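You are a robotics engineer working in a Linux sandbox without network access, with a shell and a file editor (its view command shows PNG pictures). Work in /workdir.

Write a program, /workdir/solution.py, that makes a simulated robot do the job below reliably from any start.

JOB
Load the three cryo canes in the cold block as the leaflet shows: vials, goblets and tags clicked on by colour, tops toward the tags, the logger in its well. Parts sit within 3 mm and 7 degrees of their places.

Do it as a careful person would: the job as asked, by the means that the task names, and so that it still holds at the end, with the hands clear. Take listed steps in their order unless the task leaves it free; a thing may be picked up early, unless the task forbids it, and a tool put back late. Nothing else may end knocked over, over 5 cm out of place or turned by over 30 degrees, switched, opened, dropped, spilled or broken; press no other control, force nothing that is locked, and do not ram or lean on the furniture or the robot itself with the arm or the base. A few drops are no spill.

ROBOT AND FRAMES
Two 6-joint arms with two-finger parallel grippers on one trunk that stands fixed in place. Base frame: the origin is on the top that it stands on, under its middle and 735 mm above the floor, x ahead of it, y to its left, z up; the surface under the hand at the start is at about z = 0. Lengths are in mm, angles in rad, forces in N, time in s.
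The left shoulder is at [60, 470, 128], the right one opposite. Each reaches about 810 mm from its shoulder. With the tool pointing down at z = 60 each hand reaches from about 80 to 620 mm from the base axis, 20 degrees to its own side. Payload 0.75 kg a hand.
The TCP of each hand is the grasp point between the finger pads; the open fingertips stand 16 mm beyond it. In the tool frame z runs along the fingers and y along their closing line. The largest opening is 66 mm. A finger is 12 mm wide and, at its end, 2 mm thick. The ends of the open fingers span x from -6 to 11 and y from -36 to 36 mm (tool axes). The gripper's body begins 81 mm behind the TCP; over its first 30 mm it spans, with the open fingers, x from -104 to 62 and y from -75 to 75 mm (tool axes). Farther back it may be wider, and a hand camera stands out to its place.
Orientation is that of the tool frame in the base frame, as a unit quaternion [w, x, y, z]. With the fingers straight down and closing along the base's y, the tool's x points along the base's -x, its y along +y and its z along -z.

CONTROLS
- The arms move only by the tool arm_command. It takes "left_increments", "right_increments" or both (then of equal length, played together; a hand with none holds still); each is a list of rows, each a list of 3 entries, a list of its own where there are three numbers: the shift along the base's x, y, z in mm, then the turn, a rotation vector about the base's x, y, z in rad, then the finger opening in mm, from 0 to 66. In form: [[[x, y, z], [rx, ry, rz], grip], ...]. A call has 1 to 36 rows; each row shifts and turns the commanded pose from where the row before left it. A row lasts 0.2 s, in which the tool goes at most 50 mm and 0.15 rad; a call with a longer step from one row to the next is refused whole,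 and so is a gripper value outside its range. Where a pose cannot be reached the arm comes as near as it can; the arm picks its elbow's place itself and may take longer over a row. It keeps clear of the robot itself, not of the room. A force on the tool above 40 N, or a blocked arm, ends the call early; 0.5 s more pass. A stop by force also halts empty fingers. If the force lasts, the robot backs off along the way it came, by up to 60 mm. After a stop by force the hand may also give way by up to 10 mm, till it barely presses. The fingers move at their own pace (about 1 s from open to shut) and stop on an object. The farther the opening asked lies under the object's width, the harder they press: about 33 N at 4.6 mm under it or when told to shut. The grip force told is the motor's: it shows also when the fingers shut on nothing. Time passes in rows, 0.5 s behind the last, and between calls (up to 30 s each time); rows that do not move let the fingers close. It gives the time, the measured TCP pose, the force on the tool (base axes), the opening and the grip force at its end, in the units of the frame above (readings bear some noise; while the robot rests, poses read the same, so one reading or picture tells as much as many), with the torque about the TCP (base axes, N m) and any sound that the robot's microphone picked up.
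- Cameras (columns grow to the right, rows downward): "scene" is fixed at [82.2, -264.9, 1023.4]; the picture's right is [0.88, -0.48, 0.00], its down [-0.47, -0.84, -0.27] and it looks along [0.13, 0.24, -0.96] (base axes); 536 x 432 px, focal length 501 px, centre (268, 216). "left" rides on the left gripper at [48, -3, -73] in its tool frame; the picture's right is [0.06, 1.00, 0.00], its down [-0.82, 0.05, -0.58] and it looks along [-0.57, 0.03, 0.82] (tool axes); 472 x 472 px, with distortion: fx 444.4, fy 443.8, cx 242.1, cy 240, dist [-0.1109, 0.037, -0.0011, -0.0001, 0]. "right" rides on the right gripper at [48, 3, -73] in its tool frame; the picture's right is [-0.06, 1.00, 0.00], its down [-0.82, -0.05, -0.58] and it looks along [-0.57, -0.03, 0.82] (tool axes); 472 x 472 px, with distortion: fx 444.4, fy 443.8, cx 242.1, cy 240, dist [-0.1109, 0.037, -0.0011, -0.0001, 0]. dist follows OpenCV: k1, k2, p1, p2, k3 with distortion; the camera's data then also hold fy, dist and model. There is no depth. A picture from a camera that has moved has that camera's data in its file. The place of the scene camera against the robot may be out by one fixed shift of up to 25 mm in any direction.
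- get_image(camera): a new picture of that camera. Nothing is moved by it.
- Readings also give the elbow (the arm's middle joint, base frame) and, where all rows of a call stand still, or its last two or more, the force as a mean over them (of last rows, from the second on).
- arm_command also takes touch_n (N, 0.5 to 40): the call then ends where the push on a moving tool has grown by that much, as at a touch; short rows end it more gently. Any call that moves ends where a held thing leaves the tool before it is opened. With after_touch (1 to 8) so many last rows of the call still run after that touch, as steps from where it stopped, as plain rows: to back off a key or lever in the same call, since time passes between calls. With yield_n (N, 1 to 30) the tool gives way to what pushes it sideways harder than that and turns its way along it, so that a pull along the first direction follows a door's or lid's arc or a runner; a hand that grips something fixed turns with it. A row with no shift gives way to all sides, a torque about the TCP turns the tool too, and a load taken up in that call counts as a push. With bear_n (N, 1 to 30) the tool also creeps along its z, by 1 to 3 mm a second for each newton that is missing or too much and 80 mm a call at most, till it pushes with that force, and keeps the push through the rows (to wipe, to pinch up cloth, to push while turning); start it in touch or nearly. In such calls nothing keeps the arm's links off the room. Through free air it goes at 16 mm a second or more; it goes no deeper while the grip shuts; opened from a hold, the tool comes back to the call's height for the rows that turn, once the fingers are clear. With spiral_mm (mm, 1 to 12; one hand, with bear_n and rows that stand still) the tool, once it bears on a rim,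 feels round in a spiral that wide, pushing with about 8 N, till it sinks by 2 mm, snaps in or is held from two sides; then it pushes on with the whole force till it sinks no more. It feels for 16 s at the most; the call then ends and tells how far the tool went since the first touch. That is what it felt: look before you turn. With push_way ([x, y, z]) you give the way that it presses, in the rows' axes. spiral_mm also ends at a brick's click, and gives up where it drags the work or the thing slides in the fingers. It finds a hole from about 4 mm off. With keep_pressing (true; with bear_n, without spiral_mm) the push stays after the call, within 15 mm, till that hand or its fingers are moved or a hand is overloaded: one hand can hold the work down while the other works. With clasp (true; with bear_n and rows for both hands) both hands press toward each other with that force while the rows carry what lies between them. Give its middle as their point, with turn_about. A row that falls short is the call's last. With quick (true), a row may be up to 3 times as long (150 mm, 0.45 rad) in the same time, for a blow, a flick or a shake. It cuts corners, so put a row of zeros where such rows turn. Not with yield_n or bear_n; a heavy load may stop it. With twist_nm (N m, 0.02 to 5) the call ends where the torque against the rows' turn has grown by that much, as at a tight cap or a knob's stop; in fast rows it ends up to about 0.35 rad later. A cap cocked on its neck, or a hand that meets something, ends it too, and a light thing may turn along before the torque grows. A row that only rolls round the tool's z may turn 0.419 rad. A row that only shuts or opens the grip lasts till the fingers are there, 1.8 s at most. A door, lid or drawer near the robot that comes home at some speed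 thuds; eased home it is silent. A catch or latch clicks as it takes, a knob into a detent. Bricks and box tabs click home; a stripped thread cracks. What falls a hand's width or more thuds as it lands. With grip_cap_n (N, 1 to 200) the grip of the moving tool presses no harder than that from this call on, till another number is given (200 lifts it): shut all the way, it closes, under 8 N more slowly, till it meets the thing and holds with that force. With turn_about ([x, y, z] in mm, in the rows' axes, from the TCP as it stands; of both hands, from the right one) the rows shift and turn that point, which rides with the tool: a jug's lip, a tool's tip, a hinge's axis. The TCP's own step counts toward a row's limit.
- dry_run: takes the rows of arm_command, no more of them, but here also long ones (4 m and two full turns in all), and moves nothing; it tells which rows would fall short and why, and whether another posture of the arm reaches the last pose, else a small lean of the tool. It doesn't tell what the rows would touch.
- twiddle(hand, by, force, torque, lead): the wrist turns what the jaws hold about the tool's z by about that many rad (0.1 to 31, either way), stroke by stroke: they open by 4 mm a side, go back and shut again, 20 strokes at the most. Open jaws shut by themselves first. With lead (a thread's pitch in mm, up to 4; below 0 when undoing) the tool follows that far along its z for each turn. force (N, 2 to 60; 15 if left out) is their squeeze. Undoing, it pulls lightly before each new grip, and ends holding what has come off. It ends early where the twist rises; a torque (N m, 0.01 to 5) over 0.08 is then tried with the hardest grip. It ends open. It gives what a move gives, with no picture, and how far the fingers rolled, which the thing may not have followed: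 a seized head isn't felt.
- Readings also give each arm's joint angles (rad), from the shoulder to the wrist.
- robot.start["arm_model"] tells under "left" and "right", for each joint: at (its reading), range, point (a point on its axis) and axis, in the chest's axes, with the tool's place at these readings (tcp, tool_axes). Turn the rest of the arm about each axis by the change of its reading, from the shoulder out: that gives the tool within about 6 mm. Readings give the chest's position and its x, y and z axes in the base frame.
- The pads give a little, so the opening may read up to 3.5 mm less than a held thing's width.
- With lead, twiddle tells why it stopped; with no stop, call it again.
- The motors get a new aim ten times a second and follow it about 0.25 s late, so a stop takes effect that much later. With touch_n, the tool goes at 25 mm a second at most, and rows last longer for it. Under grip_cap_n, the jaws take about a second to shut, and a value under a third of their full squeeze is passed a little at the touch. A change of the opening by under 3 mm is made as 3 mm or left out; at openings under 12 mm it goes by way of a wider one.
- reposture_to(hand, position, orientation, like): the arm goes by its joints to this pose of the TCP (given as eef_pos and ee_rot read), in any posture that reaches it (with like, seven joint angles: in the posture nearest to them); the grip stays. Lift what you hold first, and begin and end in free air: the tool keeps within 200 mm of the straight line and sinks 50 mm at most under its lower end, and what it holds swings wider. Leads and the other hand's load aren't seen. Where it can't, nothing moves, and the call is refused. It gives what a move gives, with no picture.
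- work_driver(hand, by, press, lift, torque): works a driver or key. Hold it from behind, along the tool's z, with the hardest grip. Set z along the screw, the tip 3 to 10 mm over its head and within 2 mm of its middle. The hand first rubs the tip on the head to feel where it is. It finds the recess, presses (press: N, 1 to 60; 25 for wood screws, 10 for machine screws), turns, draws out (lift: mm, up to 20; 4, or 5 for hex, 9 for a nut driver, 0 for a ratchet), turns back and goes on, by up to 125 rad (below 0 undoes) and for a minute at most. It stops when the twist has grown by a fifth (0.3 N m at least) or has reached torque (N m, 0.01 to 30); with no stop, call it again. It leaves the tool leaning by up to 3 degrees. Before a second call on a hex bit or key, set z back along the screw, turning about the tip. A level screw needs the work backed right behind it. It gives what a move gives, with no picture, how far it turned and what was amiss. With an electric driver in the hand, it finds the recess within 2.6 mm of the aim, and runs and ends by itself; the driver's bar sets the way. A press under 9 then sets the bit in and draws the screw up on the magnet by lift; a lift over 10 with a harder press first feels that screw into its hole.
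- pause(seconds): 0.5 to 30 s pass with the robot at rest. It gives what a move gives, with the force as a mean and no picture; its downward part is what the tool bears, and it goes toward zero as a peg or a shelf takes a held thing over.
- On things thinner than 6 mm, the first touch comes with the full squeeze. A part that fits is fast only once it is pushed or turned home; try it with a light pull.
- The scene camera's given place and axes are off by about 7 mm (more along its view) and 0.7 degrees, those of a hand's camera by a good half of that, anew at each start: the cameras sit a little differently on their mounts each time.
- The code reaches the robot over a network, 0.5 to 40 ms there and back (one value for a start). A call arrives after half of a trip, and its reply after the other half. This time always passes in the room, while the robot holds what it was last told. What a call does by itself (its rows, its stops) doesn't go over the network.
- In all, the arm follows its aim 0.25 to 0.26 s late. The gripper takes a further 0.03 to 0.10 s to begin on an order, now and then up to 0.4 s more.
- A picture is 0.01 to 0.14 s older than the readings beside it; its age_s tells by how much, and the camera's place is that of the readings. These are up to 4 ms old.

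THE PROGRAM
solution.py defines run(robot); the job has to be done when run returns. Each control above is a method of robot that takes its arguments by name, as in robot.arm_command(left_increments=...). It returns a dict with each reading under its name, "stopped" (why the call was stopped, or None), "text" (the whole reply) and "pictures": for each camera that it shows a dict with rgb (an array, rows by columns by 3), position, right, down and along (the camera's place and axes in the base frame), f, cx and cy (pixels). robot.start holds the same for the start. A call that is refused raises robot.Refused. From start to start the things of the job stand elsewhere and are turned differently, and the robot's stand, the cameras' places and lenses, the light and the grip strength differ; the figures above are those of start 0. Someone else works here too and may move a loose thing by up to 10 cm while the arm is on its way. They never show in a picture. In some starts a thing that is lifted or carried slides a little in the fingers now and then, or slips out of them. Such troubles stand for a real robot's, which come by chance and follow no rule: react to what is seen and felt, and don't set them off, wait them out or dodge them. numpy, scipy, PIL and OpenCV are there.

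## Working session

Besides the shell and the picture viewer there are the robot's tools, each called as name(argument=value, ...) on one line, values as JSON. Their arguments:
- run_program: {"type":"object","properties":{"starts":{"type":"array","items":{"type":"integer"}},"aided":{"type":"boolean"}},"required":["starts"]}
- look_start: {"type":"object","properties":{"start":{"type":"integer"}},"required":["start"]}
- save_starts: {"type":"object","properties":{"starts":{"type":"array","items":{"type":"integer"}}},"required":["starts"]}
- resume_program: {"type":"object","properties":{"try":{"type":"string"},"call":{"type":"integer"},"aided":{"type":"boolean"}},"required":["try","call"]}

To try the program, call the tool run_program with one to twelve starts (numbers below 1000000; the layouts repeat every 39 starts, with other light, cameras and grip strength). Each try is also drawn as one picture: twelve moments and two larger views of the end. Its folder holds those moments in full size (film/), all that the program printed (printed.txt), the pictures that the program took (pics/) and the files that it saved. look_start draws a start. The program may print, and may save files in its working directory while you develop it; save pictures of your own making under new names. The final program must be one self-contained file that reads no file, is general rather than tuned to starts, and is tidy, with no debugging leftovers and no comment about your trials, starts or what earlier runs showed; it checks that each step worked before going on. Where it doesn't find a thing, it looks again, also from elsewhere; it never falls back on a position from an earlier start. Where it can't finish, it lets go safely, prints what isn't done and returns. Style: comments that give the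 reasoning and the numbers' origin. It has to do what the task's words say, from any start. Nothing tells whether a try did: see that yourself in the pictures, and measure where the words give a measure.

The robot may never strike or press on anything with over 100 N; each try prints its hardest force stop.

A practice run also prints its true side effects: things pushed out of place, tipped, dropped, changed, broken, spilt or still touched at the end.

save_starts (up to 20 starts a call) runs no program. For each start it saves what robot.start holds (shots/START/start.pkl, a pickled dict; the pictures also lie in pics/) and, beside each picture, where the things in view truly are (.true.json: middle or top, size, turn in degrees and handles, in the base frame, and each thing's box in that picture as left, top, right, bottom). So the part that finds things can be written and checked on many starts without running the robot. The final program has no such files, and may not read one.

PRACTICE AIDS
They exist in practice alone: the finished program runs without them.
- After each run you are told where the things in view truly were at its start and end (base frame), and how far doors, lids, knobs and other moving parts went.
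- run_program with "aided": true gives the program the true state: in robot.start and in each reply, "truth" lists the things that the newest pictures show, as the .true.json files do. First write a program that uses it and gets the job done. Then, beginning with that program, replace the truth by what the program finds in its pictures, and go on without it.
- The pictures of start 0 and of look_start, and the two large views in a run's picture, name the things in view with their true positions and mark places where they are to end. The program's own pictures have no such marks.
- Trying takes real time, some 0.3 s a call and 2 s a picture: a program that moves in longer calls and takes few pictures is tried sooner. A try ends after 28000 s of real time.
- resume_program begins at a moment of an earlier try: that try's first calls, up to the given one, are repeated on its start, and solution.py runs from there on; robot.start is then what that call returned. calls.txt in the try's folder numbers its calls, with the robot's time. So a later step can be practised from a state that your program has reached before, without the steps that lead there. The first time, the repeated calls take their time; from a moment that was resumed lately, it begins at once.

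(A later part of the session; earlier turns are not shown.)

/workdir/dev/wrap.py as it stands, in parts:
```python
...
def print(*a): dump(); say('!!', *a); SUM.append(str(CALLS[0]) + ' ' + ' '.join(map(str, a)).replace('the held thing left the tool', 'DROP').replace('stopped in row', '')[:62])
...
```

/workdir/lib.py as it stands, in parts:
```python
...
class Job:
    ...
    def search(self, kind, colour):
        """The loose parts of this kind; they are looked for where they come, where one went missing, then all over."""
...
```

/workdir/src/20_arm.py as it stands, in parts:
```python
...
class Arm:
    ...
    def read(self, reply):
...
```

```bash
cd /workdir && cat src/30_model.py src/70_bench.py
```

```text
# ---------------------------------------------------------------- shapes of things

# Typical colour of each material, lit from above and from the side, as seen in white light. The
# step between two of them tells which way an edge in a picture should run.
PALETTE = {
    'table': ((185, 185, 182), (185, 185, 182)), 'mat': ((106, 118, 123), (70, 80, 85)),
    'steel': ((155, 160, 165), (90, 98, 106)), 'hole': ((70, 72, 80), (70, 72, 80)),
    'white': ((205, 205, 202), (140, 140, 138)), 'paper': ((185, 185, 182), (185, 185, 182)),
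    'red cane': ((190, 75, 68), (120, 25, 22)), 'red': ((175, 35, 30), (150, 28, 24)),
    'blue cane': ((80, 125, 190), (22, 50, 125)), 'blue': ((30, 70, 160), (24, 55, 135)),
    'green cane': ((80, 165, 110), (20, 90, 45)), 'green': ((30, 125, 55), (22, 100, 42)),
    'tube': ((190, 192, 190), (175, 178, 176)), 'pink': ((200, 150, 160), (185, 135, 145)),
    'lid': ((60, 60, 62), (60, 60, 62)), 'black': ((35, 35, 36), (22, 22, 22)),
    'yellow': ((160, 135, 30), (150, 125, 25))}
MATERIAL = {name: i for i, name in enumerate(PALETTE)}
SHADES = np.array(list(PALETTE.values()), float)
HUES = RED, BLUE, GREEN, YELLOW, PINK, BLACK, GREY = range(7)
HUE = dict(zip(('red', 'blue', 'green', 'yellow', 'pink', 'black'), HUES))
HUE_OF = np.array([HUE.get(name.split()[0], GREY) for name in PALETTE])
# How well each hue bears out each material: glare pales red to pink, blur leaves a pink fringe
# round red, and deep shade turns anything black.
AGREE = np.eye(len(HUES))[HUE_OF]
AGREE[:, BLACK] = np.maximum(AGREE[:, BLACK], 0.5)
AGREE[HUE_OF == RED, PINK] = 0.7
AGREE[MATERIAL['pink'], [RED, BLACK]] = 0.3, 0.0
AGREE[MATERIAL['white'], PINK], AGREE[MATERIAL['lid'], BLACK] = 0.7, 1.0


def box(material, xs, ys, zs, top_xs=None, top_ys=None):
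    """A box by its corners; a smaller top makes a chamfer."""
    corners = []
    for (x0, x1), (y0, y1), z in ((sorted(xs), sorted(ys), zs[0]),
                                  (sorted(top_xs or xs), sorted(top_ys or ys), zs[1])):
        corners += [[x0, y0, z], [x1, y0, z], [x1, y1, z], [x0, y1, z]]
    return MATERIAL[material], corners


def rod(material, radius, z0, z1, x=0.0, y=0.0):
    return MATERIAL[material], x, y, z0, z1, radius


class Shape:
    """Boxes and rods (along z), with samples of their edges and the means to cast rays on them."""
    BOX_EDGES = [(i + a, (i + 1) % 4 + a) for i in range(4) for a in (0, 4)] + [(i, i + 4) for i in range(4)]

    def __init__(self, boxes=(), rods=()):
        self.rods = list(rods)
        self.materials = np.array([material for material, _ in boxes], int)
        corners = np.array([corners for _, corners in boxes], float).reshape(-1, 8, 3)
        sides = unit(np.cross(corners[:, [1, 2, 3, 0]] - corners[:, :4], corners[:, 4:] - corners[:, :4]))
        self.normals = np.concatenate([sides, np.tile([[0, 0, -1.0], [0, 0, 1]], (len(corners), 1, 1))], 1)
        self.offsets = (self.normals * corners[:, [0, 1, 2, 3, 0, 4]]).sum(2)
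        self.low, self.high = corners.min(1), corners.max(1)
        edges = []
        for a, b in ((c[i], c[j]) for c in corners for i, j in self.BOX_EDGES):
            length = np.linalg.norm(b - a)
            if length > 2.4:
                edges.append(self.line(a, b, 2.5 if length < 40 else 5.0))
        for _, x, y, z0, z1, radius in self.rods:
            a = np.linspace(0, 2 * np.pi, int(max(12, 4 * radius)), endpoint=False)
            cos, sin, one = np.cos(a), np.sin(a), np.ones(len(a))
            edges += [np.c_[x + radius * cos, y + radius * sin, z * one, -sin, cos, 0 * one, radius * one]
                      for z in (z0, z1)]
        self.fixed_edges = np.concatenate(edges)
        self.bounds = np.array([self.fixed_edges[:, :3].min(0), self.fixed_edges[:, :3].max(0)])
        self.reach = np.linalg.norm(np.abs(self.bounds).max(0))

    @staticmethod
    def line(a, b, step):
        """Rows of: point, direction, length of the whole edge."""
        length = np.linalg.norm(b - a)
        count = int(np.ceil(length / step))
        along = (np.arange(count)[:, None] + 0.5) / count
        return np.c_[a + along * (b - a), np.tile(np.r_[(b - a) / length, length], (count, 1))]

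    def edges(self, eye):
        edges = [self.fixed_edges]
        for _, x, y, z0, z1, radius in self.rods:
            toward = np.arctan2(eye[1] - y, eye[0] - x)
            aside = np.arccos(min(radius / np.hypot(eye[0] - x, eye[1] - y), 1))
            for a in (toward - aside, toward + aside):
                foot = np.array([x + radius * np.cos(a), y + radius * np.sin(a), z0])
                edges.append(self.line(foot, foot + [0, 0, z1 - z0], 1.6))
        return np.concatenate(edges)

    def cast(self, eye, rays):
        """Distance, material and normal of each ray's first hit."""
        depth = np.full(len(rays), np.inf)
        material, normal = np.zeros(len(rays), int), np.zeros((len(rays), 3))
        rays = np.where(np.abs(rays) < 1e-9, 1e-9, rays)
        if len(self.low):
            middles = (self.low + self.high) / 2 - eye
            radii = np.linalg.norm(self.high - self.low, axis=1) / 2
            ray, which = np.nonzero((middles ** 2).sum(1) - (rays @ middles.T) ** 2 < radii ** 2)
            facing = np.einsum('nfc,nc->nf', self.normals[which], rays[ray])
            facing[np.abs(facing) < 1e-9] = 1e-9
            planes = (self.offsets - self.normals @ eye)[which] / facing
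            entries = np.where(facing < 0, planes, -np.inf)
            face, entry = entries.argmax(1), entries.max(1)
            hit = np.flatnonzero((entry > 0) & (entry < np.where(facing > 0, planes, np.inf).min(1)))
            hit = hit[np.argsort(-entry[hit])]  # the nearest is written last
            depth[ray[hit]] = entry[hit]
            material[ray[hit]] = self.materials[which[hit]]
            normal[ray[hit]] = self.normals[which[hit], face[hit]]
        for made_of, x, y, z0, z1, radius in self.rods:
            start = eye[:2] - [x, y]
            a, b = (rays[:, :2] ** 2).sum(1), rays[:, :2] @ start
            root = np.sqrt(np.maximum(b * b - a * (start @ start - radius ** 2), 0))
            ends = np.sort(np.array([[z0], [z1]]) / rays[:, 2] - eye[2] / rays[:, 2], axis=0)
            entry = np.maximum((-b - root) / a, ends[0])
            hit = (entry < np.minimum((root - b) / a, ends[1])) & (entry > 0) & (entry < depth)
            on_side = (entry > ends[0])[hit, None]
            depth[hit], material[hit] = entry[hit], made_of
            normal[hit, :2] = (start + rays[hit, :2] * entry[hit, None]) / radius * on_side
            normal[hit, 2:] = -np.sign(rays[hit, 2:]) * ~on_side
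        return depth, material, normal

    def distance(self, points, enough):
        """Distance of each point from the shape, up to enough and below zero inside; chamfers are left out."""
        nearest = np.full(len(points), float(enough))
        near = ((self.low < points.max(0) + enough) & (self.high > points.min(0) - enough)).all(1)
        if near.any():
            out = np.maximum(self.low[near] - points[:, None], points[:, None] - self.high[near])
            nearest = (np.linalg.norm(np.maximum(out, 0), axis=2) + np.minimum(out.max(2), 0)).min(1, initial=enough)
        for _, x, y, z0, z1, radius in self.rods:
            out = np.c_[np.hypot(points[:, 0] - x, points[:, 1] - y) - radius,
                        np.maximum(z0 - points[:, 2], points[:, 2] - z1)]
            nearest = np.minimum(nearest, np.linalg.norm(np.maximum(out, 0), axis=1) + np.minimum(out.max(1), 0))
        return nearest


class Body:
    def __init__(self, shape, at=None):
        self.shape = shape
        self.pose = np.eye(4) if at is None else at.copy()


# ---------------------------------------------------------------- the kit

MAT_TOP, BLOCK_TOP = 8.0, 30.0
LANES = {'red': 205.0, 'blue': 241.0, 'green': 277.0}  # x of each lane's middle
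LANE_Y = 20.0
WELL = (308.0, -105.0)
RACK = {'red': -225.0, 'blue': -265.0, 'green': -185.0}  # y at which the canes come, on two rails
RACK_X, RAIL_TOP = 325.0, 16.0
# A cane's frame: x toward its stud, z up from its underside.
STRIP, STUD_X, STUD_TOP = 1.5, 136.0, 9.5
VIAL_SEATS = (98.0, 45.0, -8.0, -61.0, -114.0)
GOBLET_SEATS = (60.0, -68.0)
VIAL_PRONGS, GOBLET_PRONGS, PRONG_TOP = 17.5, 40.0, 11.5
TUBE_RADIUS = 6.3


def kit_shape():
    # The mat's and the block's edges are rounded, so they show a millimetre inside their sizes.
    boxes = [box('mat', (170.8, 479), (-359.3, 398.7), (0, MAT_TOP)),
             box('steel', (183.9, 322.1), (-139, 179), (MAT_TOP, BLOCK_TOP))]
    for colour, x in LANES.items():
        rim = (BLOCK_TOP - 0.01, BLOCK_TOP + 2.8)
        for s in (-1, 1):
            end = LANE_Y + s * 145.9
            boxes += [box('steel', (x + s * 8.9, x + s * 12.25), (LANE_Y - 147.3, LANE_Y + 147.3), rim,
                          top_xs=(x + s * 10.35, x + s * 12.25)),
                      box('steel', (x - 12.25, x + 12.25), (end, end + s * 3.3), rim,
                          top_ys=(end + s * 1.4, end + s * 3.3))]
        boxes.append(box(colour, (x - 11, x + 11), (170.7, 178.7), (BLOCK_TOP, BLOCK_TOP + 0.5)))
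    boxes += [box('white', (x - 4.9, x + 4.9), (-284.7, -165.3), (MAT_TOP, RAIL_TOP)) for x in (235, 415)]
    # Chocks for ten vials and two goblets.
    for a, b in itertools.product((-1, 1), repeat=2):
        chock = (MAT_TOP, MAT_TOP + 6.7)
        for x, y in itertools.product(range(230, 399, 42), (235, 315)):
            boxes.append(box('white', (x + b * 7, x + b * 9.7), (y + a * 15.1, y + a * 20.9), chock))
        for x in (257, 397):
            boxes.append(box('white', (x + a * 37.1, x + a * 42.9), (-315 + b * 7, -315 + b * 9.7), chock))
    top = BLOCK_TOP + 11.5
    return Shape(boxes, [rod('steel', 12.7, BLOCK_TOP, top, *WELL), rod('hole', 10, top - 0.1, top + 0.01, *WELL)])


def cane_shape(colour):
    material = colour + ' cane'
    seats, prongs, stop = ((GOBLET_SEATS, GOBLET_PRONGS, 60.4) if colour == 'green'
                           else (VIAL_SEATS, VIAL_PRONGS, 24.75))
    boxes = [box(material, (-145, 145), (-8.55, 8.55), (0, STRIP))]
    for x, a in itertools.product(seats, (-1, 1)):
        xs = (x + a * prongs - 2.9, x + a * prongs + 2.9)
        for b in (-1, 1):
            boxes += [box(material, xs, (b * 6.8, b * 8.55), (STRIP - 0.01, 10.35)),
                      box(material, xs, (b * 6.8, b * 8.55), (10.35, PRONG_TOP), top_ys=(b * 7.7, b * 8.55))]
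        boxes.append(box(material, (x + a * stop, x + a * (stop + 1.7)), (-5.15, 5.15), (STRIP - 0.01, 5.75),
                         top_xs=(x + a * (stop + 1.1), x + a * (stop + 1.7))))
    return Shape(boxes, [rod(material, 2.87, STRIP, STUD_TOP, STUD_X)])


def round_shape(kind, colour):
    """Vials, goblets, tags and the logger: z runs along the axis from the middle toward the top."""
    return Shape(rods={
        'vial': [rod(colour, 6.4, 12.5, 23.5), rod('tube', 6.3, -8.6, 12.5), rod('pink', 6.3, -19.7, -8.6),
                 rod('tube', 6.3, -23.3, -19.7)],
        'goblet': [rod(colour, 6.3, -58.8, 45), rod('tube', 5.3, 45, 59)],
        'tag': [rod(colour, 7.9, -7, 5.8), rod(colour, 6.9, 5.8, 7), rod('white', 4.6, 7, 7.1)],
        'logger': [rod('steel', 9, -23, -6), rod('black', 9, -6, 11.7), rod('yellow', 9, 11.7, 17.3),
                   rod('black', 9, 17.3, 22.4), rod('lid', 8.6, 22.4, 23)]}[kind])


KIT = Body(kit_shape())
# The leaflet is a card that leans back by 30 degrees behind the mat; taken here as a solid wedge.
LEAFLET = Body(Shape([box('paper', (0, 150), (-195, 230), (0, 312))]), pose((496, 0, 0), rot_y(np.radians(29))))


class Part(Body):
    def __init__(self, kind, colour, at):
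        super().__init__(PART_SHAPES[kind, colour], at)
        self.kind, self.colour = kind, colour
        self.grain = np.inf  # mm per pixel of the picture that last placed it
        self.seat = None  # the seat that it was seen to be in
        self.host = None  # the cane that it is clicked on
        self.straws = 0.0  # for a goblet, the evidence so far that its straws are at its top

    def __str__(self):
        return self.kind if self.kind == 'logger' else f'{self.colour} {self.kind}'

    @property
    def radius(self):
        return self.shape.bounds[1, 1]

    @property
    def long_axis(self):
        return 0 if self.kind == 'cane' else 2

    @property
    def stands(self):
        return abs(self.pose[2, self.long_axis]) > 0.7

    def laid(self, middle, heading, slope=0.0):
        """Its pose when lying with its top toward that heading."""
        return pose(middle, rot_z(heading) @ rot_y((0 if self.kind == 'cane' else np.pi / 2) - slope))

    def ends(self):
        """The ends of its long axis, in its own frame."""
        return np.outer(self.shape.bounds[:, self.long_axis], np.eye(3)[self.long_axis])

    def heading(self):
        return np.arctan2(self.pose[1, self.long_axis], self.pose[0, self.long_axis])


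STOCK = {**{('cane', colour): 1 for colour in LANES}, ('vial', 'red'): 5, ('vial', 'blue'): 5,
         ('goblet', 'green'): 2, **{('tag', colour): 1 for colour in LANES}, ('logger', 'yellow'): 1}
PART_SHAPES = {(kind, colour): cane_shape(colour) if kind == 'cane' else round_shape(kind, colour)
               for kind, colour in STOCK}



# ---------------------------------------------------------------- what lies where

class Seat:
    """Where a part is to end: a pose in the kit's frame, or in the frame of another seat's part."""

    def __init__(self, kind, colour, at, on=None, number=None):
        self.kind, self.colour, self.at, self.on, self.number = kind, colour, at, on, number
        self.part, self.clicked, self.tries = None, False, 0

    def __str__(self):
        return str(Part(self.kind, self.colour, self.at)) + (f' no. {self.number}' if self.number else '')

    @property
    def pose(self):
        if self.on is None:
            return self.at
        return (self.on.part or self.on).pose @ self.at

    def takes(self, at, grain):
        """Whether a part that was seen in this pose, at so many mm a pixel, is in the seat.

        The limits lie between a seat's play and its rim; the logger is either in its well or far off.
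        """
        off, blur = inverse(self.pose) @ at, max(1.0, grain / 0.35)
        if self.kind == 'cane':
            aside = np.abs(apply(off, [[-145, 0, 0], [145, 0, 0]])[:, 1]).max()
            return aside < 1.7 * blur and abs(off[0, 3]) < 2.2 * blur and abs(off[1, 2]) < 0.08 * blur
        mm, degrees = (5.0, 15) if self.kind == 'logger' else (2.8, 7)
        return np.linalg.norm(off[:3, 3]) < mm and off[2, 2] > np.cos(np.radians(degrees))


def leaflet_steps():
    """The seats, in the leaflet's order."""
    canes = {colour: Seat('cane', colour, pose((x, LANE_Y, BLOCK_TOP), rot_z(np.pi / 2)))
             for colour, x in LANES.items()}
    tubes = [Seat(kind, colour, pose((x, 0, STRIP + TUBE_RADIUS), rot_y(np.pi / 2)), canes[colour], number)
             for kind, colour, xs in (('vial', 'red', VIAL_SEATS), ('vial', 'blue', VIAL_SEATS),
                                      ('goblet', 'green', GOBLET_SEATS)) for number, x in enumerate(xs, 1)]
    tags = [Seat('tag', colour, pose((STUD_X, 0, STRIP + 7)), cane) for colour, cane in canes.items()]
    return [*canes.values(), *tubes, *tags, Seat('logger', 'yellow', pose((*WELL, BLOCK_TOP + 23)))]


CELLS = np.array([(x, y, MAT_TOP) for x in range(60, 601, 20) for y in range(-560, 561, 20)], float)
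LANE_PLAY = spread((0.25, 0.6, 0.05), (0.01, 0.01, 0.08))


class Bench:
    """The parts known so far. Every hand picture brings them and the arms' calibration up to date."""

    def __init__(self, robot, calibration):
        self.robot, self.calibration = robot, calibration
        self.parts = racked_canes()
        self.unseen = np.ones(len(CELLS), bool)
        self.lost = {}  # where a part of each kind and colour was last missed

    def bodies(self, without=None):
        free = [part for part in self.parts if part is not without and not part.host]
        return [KIT, LEAFLET] + free + self.riders(free)

    def riders(self, hosts):
        """The parts that are clicked on these canes, moved to where the canes are now."""
        riders = [part for part in self.parts if part.host in hosts]
        for part in riders:
            part.pose = part.host.pose @ part.seat.at
        return riders

    def obstacles(self, without=None):
        return self.bodies(without) + [robot_feet(nudge(self.calibration.base, self.calibration.state[:6]))]

    def loose(self, kind, colour):
        return [part for part in self.parts if (part.kind, part.colour, part.seat) == (kind, colour, None)]

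    def look(self, arm, focus=None):
        """Take a hand picture and learn from it, above all where the part in focus is."""
        picture = Picture(self.robot.get_image(camera=arm.name)['pictures'][arm.name])
        expected, doubt, slope = self.calibration.expect(arm.side, arm.q, arm.mount)
        picture.pose = expected.copy()
        self.mask(picture, arm)
        # A cane has a little play in its lane; the one in focus is placed along with the camera.
        canes = [focus] if focus and focus.seat and focus.kind == 'cane' else []
        steady = [KIT] + (canes or [part for part in self.bodies()[2:] if part.seat or part.grain == np.inf])
        for boldness in (1, 1, 4):
            before = {thing: thing.pose.copy() for thing in [picture] + canes}
            match = Match(picture, self.with_load(arm, picture), steady,
                          {picture: boldness * doubt, **{cane: LANE_PLAY for cane in canes}})
            picture.located = match.score > 0.55 and match.count > 25
            if picture.located:
                self.calibration.correct(arm.side, arm.q, arm.mount, slope, picture.pose, match.cov[picture])
                break
            for thing, at in before.items():
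                thing.pose = at
        bodies = self.with_load(arm, picture)
        picture.sort_hues(bodies)
        if arm.load:
            self.fit_load(picture, arm, bodies)
        if picture.located or np.trace(doubt[:3, :3]) < 50:
            self.update(picture, arm, focus)
        return picture

    def with_load(self, arm, picture):
        if not arm.load:
            return self.bodies()
        arm.load.pose = picture.pose @ inverse(arm.mount) @ arm.hold
        return self.bodies() + [arm.load] + self.riders([arm.load])

    def mask(self, picture, arm):
        """Hide the robot in the picture, but not the logger or a load in the fingers' shade, which are as dark."""
        picture.hide_robot()
        for body in self.with_load(arm, picture)[2:]:
            if body.kind == 'logger' or body is arm.load:
                points = apply(body.pose, outline_points(body))
                points = points[(points - picture.pose[:3, 3]) @ picture.pose[:3, 2] > 40]
                if len(points):
                    picture.hidden &= ~picture.cover(points, 14)
        for finger in np.split(finger_points(arm.width if arm.load else arm.opening), 2):
            picture.hidden |= picture.cover(apply(picture.pose @ inverse(arm.mount), finger[finger[:, 2] > -50]), 2)

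    def fit_load(self, picture, arm, bodies):
        """Measure how the part sits in the fingers. They centre it, but it can slide and pitch between them."""
        hand, load = picture.pose @ inverse(arm.mount), arm.load
        turn = np.kron(np.eye(2), hand[:3, :3])
        for boldness in (1, 3):
            doubt = spread((2 * boldness, 0.4, 0.8 * boldness), (1.0, 2.5 * boldness, 1.0))
            load.pose = hand @ arm.hold
            for share in (1, 0.3):
                match = Match(picture, bodies, [load], {load: share * turn @ doubt @ turn.T})
            picture.load_score = match.score
            if picture.load_score > 0.55:
                arm.hold = inverse(hand) @ rolled_like(load, load.pose, hand @ arm.hold)
                break
        load.pose = hand @ arm.hold

    def update(self, picture, arm, focus):
        """Refit or forget the loose parts in view, and add the ones that are new."""
        load = [arm.load] + self.riders([arm.load]) if arm.load else []
        for part in [part for part in self.parts if not part.seat]:
            grain, bodies = picture.grain(part.pose[:3, 3]), self.bodies() + load
            if grain > COARSEST or (part.pose[:3, 3] - picture.pose[:3, 3]) @ picture.pose[:3, 2] < 40:
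                continue
            _, agree, in_view = weigh(picture, bodies, part)
            if in_view > {'cane': 0.25, 'goblet': 0.4}.get(part.kind, 0.6):
                if part is focus or agree < 0.7 or grain < 0.7 * part.grain:
                    edges = fit(picture, bodies, part)
                    if edges < 0.25 or weigh(picture, bodies, part)[1] < 0.5:
                        self.forget(part)
        for part in find_parts(picture, self.bodies() + load, COARSEST):
            if sum(other.shape is part.shape for other in {*self.parts, *load}
                   if other.seat or other in load) < STOCK[part.kind, part.colour]:
                self.add(part)
        around = CELLS[:, None] + 22 * np.array([[1, 0, 0], [-1, 0, 0], [0, 1, 0], [0, -1, 0], [0, 0, 1]])
        offsets = CELLS - picture.pose[:3, 3]
        self.unseen &= ~(picture.shows(picture.project(around)).all(1) & (unit(offsets) @ picture.pose[:3, 2] > 0.75)
                         & (np.linalg.norm(offsets, axis=1) < 0.9 * COARSEST * picture.focal[0]))

    def add(self, part):
        """Take up a part, in place of any that a piece of it was mistaken for.

        A cane that was lost sight of gets back what is clicked on it.
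        """
        self.parts = [other for other in self.parts if other.seat or other.colour != part.colour
                      or part.shape.distance(apply(inverse(part.pose), [other.pose[:3, 3]]), 9)[0] > 0] + [part]
        for rider in self.parts:
            if rider.host and rider.host.shape is part.shape:
                rider.host = part

    def forget(self, part):
        """The part is no longer where it was, so what lies round there has to be looked at anew."""
        if part in self.parts:
            self.parts.remove(part)
        if part.seat:
            part.seat.part, part.seat.clicked = None, False
        self.lost[part.kind, part.colour] = part.pose[:2, 3]
        self.unseen |= np.linalg.norm(CELLS[:, :2] - part.pose[:2, 3], axis=1) < 160

    def sighting(self, picture, part):
        """Whether the picture shows the place of a seated part, and the part's pose if it is there."""
        bodies, believed = self.bodies(), part.pose
        if part not in bodies or weigh(picture, bodies, part)[2] < (0.1 if part.kind == 'cane' else 0.4):
            return False, None
        turns = {'cane': (0.3, 6, 0.5), 'goblet': (1, 1, 1)}.get(part.kind, (3, 3, 3))
        for share in (1.0, 0.4):
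            match = Match(picture, bodies, [part], {part: share ** 2 * spread((1.2, 1.2, 0.8), turns)})
        there = match.score > 0.4 and weigh(picture, bodies, part)[1] > 0.55
        if part.kind == 'cane':
            # Glare can take a cane's colour away, but cannot put it beyond the lane's ends.
            along, gains = cane_colour(picture, bodies, part)
            there = (there or match.score > 0.6) and gains[(abs(along) > 150) & (abs(along) < 190)].clip(0).sum() < 12
        found, part.pose = part.pose, believed
        return True, (found if there else None)

    def check(self, picture, part):
        """Whether the picture shows a part in its seat (None: it can't tell); if not, the part counts as loose."""
        shown, found = self.sighting(picture, part)
        if not shown or not picture.located:
            return None
        # What has clicked cannot be half in its seat.
        if found is not None and (part.seat.clicked or part.seat.takes(found, picture.grain(found[:3, 3]))):
            return True
        self.forget(part)
        if found is not None:
            part.pose, part.seat, part.host = found, None, None
            self.parts.append(part)
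        return False

    def free_place(self, part, roots):
        """A point on bare mat or table with room for the part, in good reach from these shoulders."""
        radius, obstacles = np.abs(part.shape.bounds).max() + 18, self.obstacles(part)
        offsets = np.arange(-radius, radius, 2.5)
        disc = np.array([(x, y, 0) for x in offsets for y in offsets if np.hypot(x, y) < radius])
        reach = np.abs(np.linalg.norm(CELLS[:, None, :2] - np.array(roots)[:, :2], axis=2) - 400).max(1)
        cost = np.maximum(reach, 90) + 0.2 * np.linalg.norm(CELLS - part.pose[:3, 3], axis=1) + 200 * self.unseen
        # The gripper's body needs room beside the pole and in front of the leaflet.
        cost += 500 * ((np.linalg.norm(CELLS - self.calibration.base[:3, 3], axis=1) < 180) | (CELLS[:, 0] > 450))
        for cell in CELLS[np.argsort(cost)]:
            heights = ground(cell + disc, obstacles)
            if np.ptp(heights) < 0.5 and heights.max() < MAT_TOP + 0.5:
                return np.r_[cell[:2], heights.max()]
        raise Trouble('there is no free place to lay it down')
```

```bash
cd /workdir && cat > dev/press_stats.py <<'E'
import re, sys, glob, numpy as np
rows=[]
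for f in sorted(sum([glob.glob(f'/workdir/runs/{r}_*/notes.txt') for r in sys.argv[1:]],[])):
    seat=None; first=True
    L=open(f).read().split('\n')
    for i,l in enumerate(L):
        m=re.match(r'(\d+) == (.*?) \[\s*(\S+)\s+(\S+)\s*\] (left|right).*lean \[(\d+), (\d+)\]',l)
        if m: seat=m.groups(); first=True; continue
        m=re.match(r'(\d+)\s+press 8.0 calls (\d+) F \[(.*?)\] (clicked)? moved \[(.*?)\] at \[(.*?)\]',l)
        if m and seat and seat[1].split()[-1]!='cane' and 'logger' not in seat[1] and first:
            first=False
            at=np.array(m.group(6).split(),float)
            nxt=[x for x in L[i+1:i+4] if 'press 34' in x or 'STOPPED' in x]
            n=nxt[0] if nxt else ''
            m2=re.search(r'F \[(.*?)\] (clicked)? moved \[(.*?)\]',n)
            rows.append((f.split('/')[3],m.group(1),seat[1],seat[4],seat[6],at-[float(seat[2]),float(seat[3]),0],bool(m2 and m2.group(2)),np.array(m2.group(1).split(),float) if m2 else None,np.array(m2.group(3).split(),float) if m2 else None, np.array(m.group(5).split(),float)))
np.set_printoptions(precision=1,suppress=True)
for kind in ('vial','goblet','tag'):
    R=[r for r in rows if kind in r[2]]
    ok=[r for r in R if r[6]]
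    print(kind,len(R),'clicked first',len(ok))
    print('  off at touch sd',np.std([r[5] for r in R],0),'mean',np.mean([r[5] for r in R],0))
    for arm in ('left','right'):
        k=[r for r in ok if r[3]==arm]
        if k: print('  ',arm,len(k),'touch moved',np.mean([r[9] for r in k],0),np.std([r[9] for r in k],0),'moved mean',np.mean([r[8] for r in k],0),'sd',np.std([r[8] for r in k],0),'F',np.mean([r[7] for r in k],0),np.std([r[7] for r in k],0),'max|F|',max(np.linalg.norm(r[7]) for r in k).round())
    for r in R:
        if not r[6]: print('   no',*r[:6],r[7],r[8])
E
python dev/press_stats.py 014 017; ls runs | cut -d_ -f1 | uniq -c
```

```text
vial 138 clicked first 136
  off at touch sd [0.6 0.9 0.6] mean [-0.  -0.1 37.3]
   left 106 touch moved [-0.1  0.2 -0.6] [0.2 0.5 1. ] moved mean [-0.1  0.2 -0.3] sd [0.3 0.7 0.5] F [ 0.8 -2.3 19.7] [1.6 4.6 4.2] max|F| 28.0
   right 30 touch moved [-0.1 -0.1 -0.2] [0.2 0.2 0.4] moved mean [-0.1  0.3 -0.3] sd [0.2 0.5 0.3] F [ 0.8  1.4 20.2] [1.8 2.9 4.1] max|F| 34.0
   no 014_start23 260 red vial no. 5 left 15 [-0.5  1.  37.2] None None
   no 017_start51 548 blue vial no. 4 right 15 [-0.1 -1.8 38.7] [ 6.6 15.3 32.4] [-1.4 -1.9 -2.4]
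goblet 28 clicked first 24
  off at touch sd [0.6 0.9 0.9] mean [-0.   0.1 37.6]
   right 24 touch moved [-0.1 -0.3 -1. ] [0.3 0.6 1.1] moved mean [ 0.  -0.1 -0.1] sd [0.2 0.4 0.1] F [ 1.4  2.7 17. ] [1.9 4.3 4.1] max|F| 25.0
   no 014_start16 586 green goblet no. 2 right 8 [-1.  -0.5 39. ] None None
   no 014_start53 518 green goblet no. 2 right 0 [-0.4  2.  39.2] [-0.7  0.5 32.6] [ 0.  -0.4 -2.7]
   no 017_start42 508 green goblet no. 1 right 7 [ 0.6 -0.6 39.4] None None
   no 017_start99 5476 green goblet no. 1 right 15 [-0.6  0.5 39.1] None None
tag 41 clicked first 38
  off at touch sd [0.8 0.8 1.5] mean [ 0.3 -0.5 39. ]
   left 32 touch moved [ 0.1 -0.1 -0.1] [0.1 0.3 0.2] moved mean [-0.1  0.3 -1.3] sd [0.3 0.4 0.5] F [ 0.9 -1.4 19.8] [1.6 2.4 3.6] max|F| 30.0
   right 6 touch moved [ 0.   0.2 -0.2] [0.1 0.2 0.1] moved mean [-0.1  0.1 -1.3] sd [0.2 0.4 0.2] F [ 1.   1.6 18.3] [0.3 1.1 2.5] max|F| 21.0
   no 014_start41 563 blue tag left 0 [-0.9 -0.2 38.6] [ 0.5 -0.3 33.7] [-0.2  0.4 -2.9]
   no 017_start55 876 blue tag left 0 [ 0.1 -2.1 45. ] None None
   no 017_start55 943 blue tag left 0 [ 0.5 -0.9 45.7] None None
      1 002
      1 004
      1 005
      1 006
      1 007
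      2 008
      2 009
     12 010
      1 011
      2 012
      6 013
      8 014
      1 015
      1 016
      6 017
```

```bash
cd /workdir && cat dev/calls.py; python dev/calls.py 017_start99 5475 5493; echo; python dev/calls.py 017_start42 506 513;  python dev/calls.py 017_start42 522 526; echo; python dev/calls.py 017_start51 547 556; echo;  python dev/calls.py 014_start16 585 592; python dev/calls.py 014_start23 259 266
```

```text
import pickle,sys,numpy as np
np.set_printoptions(precision=1,suppress=True,linewidth=200)
L=pickle.load(open(f'/workdir/runs/{sys.argv[1]}/log.pkl','rb'))
c={e['n']:e for e in L if e['kind']=='call'}
for n in range(int(sys.argv[2]),int(sys.argv[3])+1):
    e=c[n]; r=e['r']
    if e['name']=='get_image':
        print(n,'img',*[(x['name'],x['centre'],x['yaw'],x['tilt'],x['foot_top_z']) for x in r.get('truth') or [] if len(sys.argv)>4 and sys.argv[4] in x['name']]); continue
    s=e['args'].get('hand') or [k for k in e['args'] if 'incr' in k][0].split('_')[0]
    rows=e['args'].get(s+'_increments',[[[0,0,0],0,0]])
    print(n,s[0],r['clock'],'cmd',np.sum([a[0] for a in rows],0),len(rows),rows[-1][2].__round__(),'pos',r[s+'_eef_pos'],'F',r[s+'_contact_force'],'open',r[s+'_opening'],r[s+'_grip_force'],r.get('heard',''),r['stopped'] or '')
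5475 r 998.2 cmd [ -0.   -0.1 -13. ] 7 0 pos [278.6, 107.6, 44.8] F [8.9, 21.6, -0.6] open 11.3 33.2  
5476 r 999.7 cmd [ -1.2 -10.5 -35.4] 5 0 pos [278.4, 106.8, 44.1] F [-1.4, -3.3, 11.5] open 11.3 32.6  
5477 r 1001.3 cmd [ -0.8  -7.4 -16. ] 5 0 pos [278.2, 106.5, 43.8] F [-0.5, 3.2, 21.5] open 11.3 33.6  
5478 r 1002.8 cmd [ -1.1  -7.8 -15.6] 5 0 pos [278.2, 105.4, 43.7] F [-2.8, -1.4, 22.6] open 11.3 32.3  
5479 r 1003.8 cmd [ -1.   -6.7 -12.6] 5 0 pos [278.0, 105.7, 43.9] F [-2.8, -4.8, 2.6] open 11.3 33.4  stopped in row 3 (right hand): the force on the tool passed its limit at 40 N (the readings are from after the stop); the commanded pose is now the measured one
5480 r 1004.6 cmd [0 0 0] 1 0 pos [278.3, 106.9, 44.1] F [2.9, 4.5, 6.5] open 11.3 32.9  
5481 r 1005.5 cmd [0 0 0] 1 26 pos [280.8, 106.3, 45.9] F [-5.5, -12.7, 3.7] open 25.4 0.1  
5482 r 1006.9 cmd [ 2.   5.4 44.8] 4 26 pos [278.3, 106.7, 61.1] F [0.8, 1.0, -6.6] open 25.4 0.1  
5483 r 1008.0 cmd [-0.7 -1.3 15.8] 3 26 pos [277.3, 105.2, 76.7] F [0.1, 0.8, -5.5] open 25.4 0.1  
5484 r 1009.4 cmd [0 0 0] 1 66 pos [277.4, 105.7, 78.8] F [0.4, -0.3, -4.6] open 65.5 0.0  
5485 img
5486 r 1011.2 cmd [0 0 0] 1 6 pos [278.3, 107.2, 82.0] F [7.8, 19.0, -0.6] open 6.6 0.0  
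5487 r 1012.6 cmd [ -1.4  11.7 -37.9] 4 6 pos [276.3, 119.5, 60.3] F [-7.7, -20.4, -1.7] open 6.6 0.1  
5488 r 1013.4 cmd [2.  0.  1.3] 1 6 pos [278.2, 119.8, 60.5] F [-6.1, -16.2, -1.1] open 6.6 0.0  
5489 r 1014.9 cmd [ -0.3  -2.5 -14.3] 5 6 pos [279.0, 121.3, 55.2] F [5.5, 13.1, 12.6] open 7.0 0.8  
5490 r 1016.5 cmd [  0.4  -6.4 -16.7] 5 6 pos [279.0, 121.3, 55.1] F [-5.0, -11.7, 13.5] open 7.0 1.5  
5491 r 1018.0 cmd [ -0.4  -6.5 -16.3] 5 6 pos [278.9, 121.1, 55.0] F [6.8, 21.5, 26.1] open 7.0 0.7 snap 
5492 r 1019.1 cmd [-0.  13.  32.9] 3 6 pos [278.7, 121.3, 55.2] F [1.4, 2.0, 7.5] open 7.0 1.8  
5493 r 1020.3 cmd [ 1.8  2.7 28.5] 3 6 pos [279.4, 121.4, 73.2] F [-7.7, -17.8, -2.8] open 6.6 0.1  

506 r 597.2 cmd [-0.7  0.6  4.6] 1 0 pos [282.1, 71.5, 63.1] F [3.7, 7.5, -2.6] open 11.4 32.4  
507 r 599.3 cmd [  3.   -0.4 -16.9] 8 0 pos [283.3, 71.5, 54.0] F [7.2, 17.2, 2.6] open 11.4 31.9  
508 r 600.8 cmd [ -0.6  -6.5 -23.7] 5 0 pos [282.9, 70.3, 52.3] F [4.6, 12.9, 13.5] open 11.4 32.1  
509 r 602.4 cmd [ -0.8  -5.1 -13.7] 5 0 pos [282.8, 69.4, 52.4] F [-3.7, -6.0, 13.3] open 11.4 32.4  
510 r 603.9 cmd [ -1.   -5.4 -13.4] 5 0 pos [282.8, 69.1, 52.0] F [-4.2, -5.8, 20.5] open 11.4 31.5  
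511 r 605.4 cmd [ -1.2  -5.6 -13.2] 5 0 pos [282.7, 68.3, 48.9] F [-1.3, 2.0, 28.6] open 11.4 31.5  
512 r 606.7 cmd [-0.5 -1.9 -4.3] 5 0 pos [282.8, 69.2, 48.7] F [6.5, 14.5, 5.9] open 11.4 31.9  stopped in row 4 (right hand): the force on the tool passed its limit at 40 N (the readings are from after the stop); the commanded pose is now the measured one
513 r 607.5 cmd [0 0 0] 1 0 pos [282.9, 69.3, 48.6] F [5.0, 12.5, 9.7] open 11.4 32.1  
522 r 618.5 cmd [  2.5  -4.3 -11.8] 6 6 pos [282.2, 74.6, 63.0] F [2.5, 6.0, 9.2] open 5.5 0.7  
523 r 620.1 cmd [ -0.7  -6.  -13.9] 5 6 pos [281.7, 74.5, 62.9] F [-4.2, -7.2, 12.2] open 5.5 0.9  
524 r 621.6 cmd [ -0.8  -4.5 -13.5] 5 6 pos [281.7, 74.5, 62.9] F [-5.7, -8.9, 19.2] open 5.5 0.6  
525 r 622.8 cmd [ -0.9  -4.8 -13.3] 5 6 pos [281.5, 74.5, 62.9] F [-4.7, -11.6, -0.3] open 6.0 1.6  stopped in row 4 (right hand): the force on the tool passed its limit at 40 N (the readings are from after the stop); the commanded pose is now the measured one
526 r 623.6 cmd [0 0 0] 1 0 pos [281.5, 74.4, 63.0] F [1.2, 3.8, 3.2] open 5.8 1.1  

547 r 990.8 cmd [1.3 1.  0.3] 1 0 pos [240.6, -242.9, 61.7] F [4.8, 3.8, -0.6] open 11.2 33.2  
548 r 992.9 cmd [  0.8  -3.4 -17.8] 8 0 pos [241.4, -244.7, 50.3] F [-4.5, -6.0, 11.7] open 11.2 33.6  
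549 r 994.4 cmd [-4.8 -8.  -5.9] 5 0 pos [241.3, -244.8, 50.3] F [-0.3, 2.2, 15.6] open 11.2 32.9  
550 r 996.0 cmd [-2.9 -5.  -5. ] 5 0 pos [240.7, -245.3, 49.3] F [-0.5, 4.9, 16.6] open 11.4 33.4  
551 r 997.5 cmd [-2.8 -5.  -4.8] 5 0 pos [240.3, -245.4, 48.9] F [2.6, 8.1, 24.2] open 11.4 33.1  
552 r 999.0 cmd [-2.4 -4.2 -3.9] 5 0 pos [240.1, -245.8, 48.5] F [5.4, 12.0, 24.1] open 11.4 33.1  
553 r 1000.6 cmd [-2.1 -3.6 -3.3] 5 0 pos [240.1, -246.1, 48.2] F [9.0, 15.0, 29.8] open 11.4 33.2  
554 r 1002.1 cmd [-0.5 -0.9 -0.8] 5 0 pos [240.2, -246.2, 48.1] F [3.3, 12.5, 32.8] open 11.4 32.6  
555 r 1003.6 cmd [-0.6 -0.9 -0.8] 5 0 pos [240.2, -246.2, 48.0] F [5.8, 15.4, 32.7] open 11.4 32.9  
556 r 1004.8 cmd [16.1 27.5 24.4] 3 0 pos [241.3, -245.4, 48.5] F [-0.7, -0.2, 5.9] open 11.4 32.9  

585 r 940.2 cmd [ -2.6  -5.7 -19.9] 5 0 pos [278.7, 1.6, 53.7] F [-1.2, -2.9, 6.1] open 11.5 23.8  
586 r 941.7 cmd [ 0.1  0.1 -1.9] 5 0 pos [278.7, 1.6, 53.7] F [-1.1, -0.2, 8.3] open 11.5 23.9  
587 r 943.3 cmd [ -1.5  -3.6 -10.7] 5 0 pos [278.6, 1.6, 53.7] F [2.2, 3.2, 17.9] open 11.5 24.0  
588 r 944.8 cmd [ -1.6  -3.9 -10.6] 5 0 pos [278.6, 1.6, 53.5] F [-1.1, -1.6, 23.6] open 11.5 24.0  
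589 r 946.3 cmd [-1.2 -2.9 -8.4] 5 0 pos [278.7, 1.1, 50.0] F [-2.4, -1.5, 26.1] open 11.5 24.0  
590 r 947.6 cmd [-0.6 -1.6 -6.2] 5 0 pos [279.0, 1.1, 49.9] F [0.8, 2.5, 4.3] open 11.5 24.5  stopped in row 4 (right hand): the force on the tool passed its limit at 40 N (the readings are from after the stop); the commanded pose is now the measured one
591 r 948.9 cmd [0 0 0] 1 26 pos [279.9, 1.6, 52.3] F [-2.3, -2.2, 0.1] open 25.4 0.0  
592 r 950.3 cmd [ 2.5  5.5 41.5] 4 26 pos [281.2, 4.7, 77.7] F [0.5, 0.8, -5.5] open 25.4 0.1  
259 l 410.1 cmd [  2.7  -1.1 -11.6] 7 0 pos [209.3, -133.8, 48.5] F [5.6, -22.2, -1.2] open 11.5 26.8  
260 l 411.6 cmd [ -1.3   8.9 -34.5] 5 0 pos [208.8, -132.2, 47.8] F [0.3, -4.7, 10.0] open 11.5 27.2  
261 l 413.1 cmd [ -0.6   7.  -16.2] 5 0 pos [208.6, -131.4, 47.6] F [3.7, -16.5, 16.0] open 11.5 27.1  
262 l 414.7 cmd [ -0.8   7.4 -15.8] 5 0 pos [208.2, -131.1, 47.6] F [-2.1, 2.1, 22.2] open 11.5 27.3  
263 l 416.2 cmd [ -1.    7.7 -15.2] 5 0 pos [207.9, -131.1, 47.6] F [0.2, -5.6, 28.5] open 11.5 26.9  
264 l 417.7 cmd [-0.6  4.2 -7.9] 5 0 pos [207.6, -130.9, 47.6] F [-0.7, -4.1, 30.4] open 11.5 27.0  
265 l 418.9 cmd [-0.5  3.2 -5.9] 5 0 pos [207.9, -131.6, 47.9] F [4.4, -14.2, 3.8] open 11.5 26.7  stopped in row 4 (left hand): the force on the tool passed its limit at 40 N (the readings are from after the stop); the commanded pose is now the measured one
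266 l 419.9 cmd [0 0 0] 1 26 pos [208.6, -130.9, 49.8] F [-1.9, 10.0, -1.2] open 25.6 0.1  
```

```bash
cd /workdir && python dev/calls.py 017_start42 746 761; for s in 017_start42 017_start99 017_start51 014_start16 014_start23 017_start55 017_start39 017_start62; do echo $s $(grep -E "press 34.0 .*clicked|press 8.0 .*clicked" runs/$s/notes.txt | grep -v "calls 0" | sed 's/.*F \[//; s/\].*//' | awk '{printf "%.0f ", $3}'); done
```

```text
746 l 918.3 cmd [0 0 0] 1 6 pos [278.8, 68.6, 79.0] F [-3.8, 8.5, -0.5] open 6.6 0.1  
747 l 919.4 cmd [ -2.5   4.8 -20.4] 3 6 pos [277.6, 70.2, 64.3] F [1.1, -1.9, 4.0] open 6.6 0.0  
748 l 921.0 cmd [-1.2 -0.7 -6.1] 5 6 pos [276.5, 69.8, 60.4] F [-0.7, 0.9, 6.7] open 6.8 0.8  
749 l 922.5 cmd [-4.6  4.  -9.3] 5 6 pos [276.9, 69.8, 60.0] F [2.6, -4.5, 17.8] open 7.0 2.3  
750 l 924.0 cmd [-2.9  3.3 -8.6] 5 6 pos [277.3, 69.7, 60.1] F [3.8, -2.6, 27.6] open 6.5 25.3  
751 l 926.2 cmd [-2.   1.9 -4.9] 5 6 pos [275.4, 73.6, 47.7] F [-1.2, 1.2, -1.3] open 11.2 32.1  stopped in row 5 (left hand): the held thing left the tool; the commanded pose is now the measured one
752 l 926.9 cmd [0 0 0] 1 0 pos [275.9, 74.6, 46.8] F [2.7, -5.2, 2.6] open 11.2 31.9  
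753 l 928.3 cmd [ 2.3 -3.8 50.8] 4 6 pos [275.3, 76.5, 81.5] F [-0.1, -1.6, -6.4] open 11.2 32.3  
754 l 929.6 cmd [0 0 0] 1 66 pos [275.0, 76.5, 81.8] F [-0.6, -0.4, -5.5] open 65.8 0.2  
755 img
756 l 931.3 cmd [0 0 0] 1 6 pos [275.5, 77.1, 82.6] F [1.1, -0.1, -6.0] open 7.0 0.0  
757 l 932.5 cmd [ -1.8  -0.8 -34.1] 3 6 pos [277.2, 74.7, 65.4] F [1.4, -2.0, 4.6] open 7.0 0.1  
758 l 933.2 cmd [-0.8 -4.9  0. ] 1 6 pos [276.8, 70.6, 64.2] F [-0.2, 2.5, 1.4] open 7.0 0.1  
759 l 934.7 cmd [ 3.1 -0.4 -1.4] 5 6 pos [277.6, 71.1, 60.6] F [-3.5, 7.0, 1.0] open 7.0 0.0  
760 l 936.8 cmd [ -6.3   8.1 -11.4] 5 6 pos [274.0, 71.1, 59.7] F [2.9, -5.1, 12.8] open 6.3 0.5 snap 
761 l 937.9 cmd [0. 0. 0.] 3 6 pos [274.0, 71.0, 59.7] F [2.2, -5.3, 12.3] open 6.3 1.0  
017_start42 23 23 24 17 21 16 22 23 17 16 24 22 15 20 12
017_start99 23 26 12 28 26 11 24 26 18 16 25 16 27 22 30
017_start51 23 14 21 22 21 22 17 18 19 22 22 21 15 18
014_start16 22 16 24 26 18 22 15 23 22 11 19 16
014_start23 17 18 18 19 23 23 18 16 25 19 21 17 23 21
017_start55 22 18 17 17 11 25 24 18 22 25 21 22 16 19 17
017_start39 18 23 16 20 20 18 18 18 23 26 13 22 25 18
017_start62 25 25 18 20 16 18 18 11 17 23 17 21 18 16 24
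```

```bash
cd /workdir/dev && cat pic.py | head -30; S=400 python pic.py 17_42:91:277,22,38,16 17_42:129:277,22,38,16 17_42:130:277,22,38,16 17_42:134:277,22,38,16 17_42:135:277,22,38,16 17_42:129:277,140,38,16 17_42:134:277,140,38,16 17_42:91:277,140,38,16
```

```text
from data import *
# run:look[:x,y,z,half] ... ; O=0 hides the overlay
ims=[]; size=int(os.environ.get('S',400))
for a in sys.argv[1:]:
    w=a.split(':')
    run='0'+w[0].replace('_','_start'); f,e,t=looks(run)[int(w[1])]; p=picture(f,e); p.hidden[:]=False
    P=[Part(*y[:3]) for y in e['parts']]+([Part(*e['load'])] if e['load'] else []); B=[KIT,LEAFLET]+P
    if len(w)>2 and w[2].startswith('L'): c=p.project(P[-1].pose[:3,3]); h=int(w[2][1:])
    elif len(w)>2: x,y,z,h=map(float,w[2].split(',')); c=p.project(np.array([x,y,z])); h=int(h)
    else: c,h=(236,236),236
    s=max(1,round(size/2/h)); im=overlay(p,[q for q in P if len(w)<4],c,(h,h),s,B); im=cv2.resize(im,(size,size),interpolation=cv2.INTER_AREA)
    cv2.putText(im,w[1],(4,16),0,.5,(255,255,255),1); ims.append(im)
save(ims,cols=min(1200//size,len(ims)))
```

```bash
cd /workdir/dev && O=0 S=300 python pic.py 17_42:91:277,22,38,40 17_42:129:277,22,38,24 17_42:130:277,22,38,24 17_42:129:277,140,38,24 17_42:132:277,22,38,40 17_42:134:277,22,38,24 17_42:135:277,22,38,24  17_42:134:277,140,38,24
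```

```text
(no output)
```

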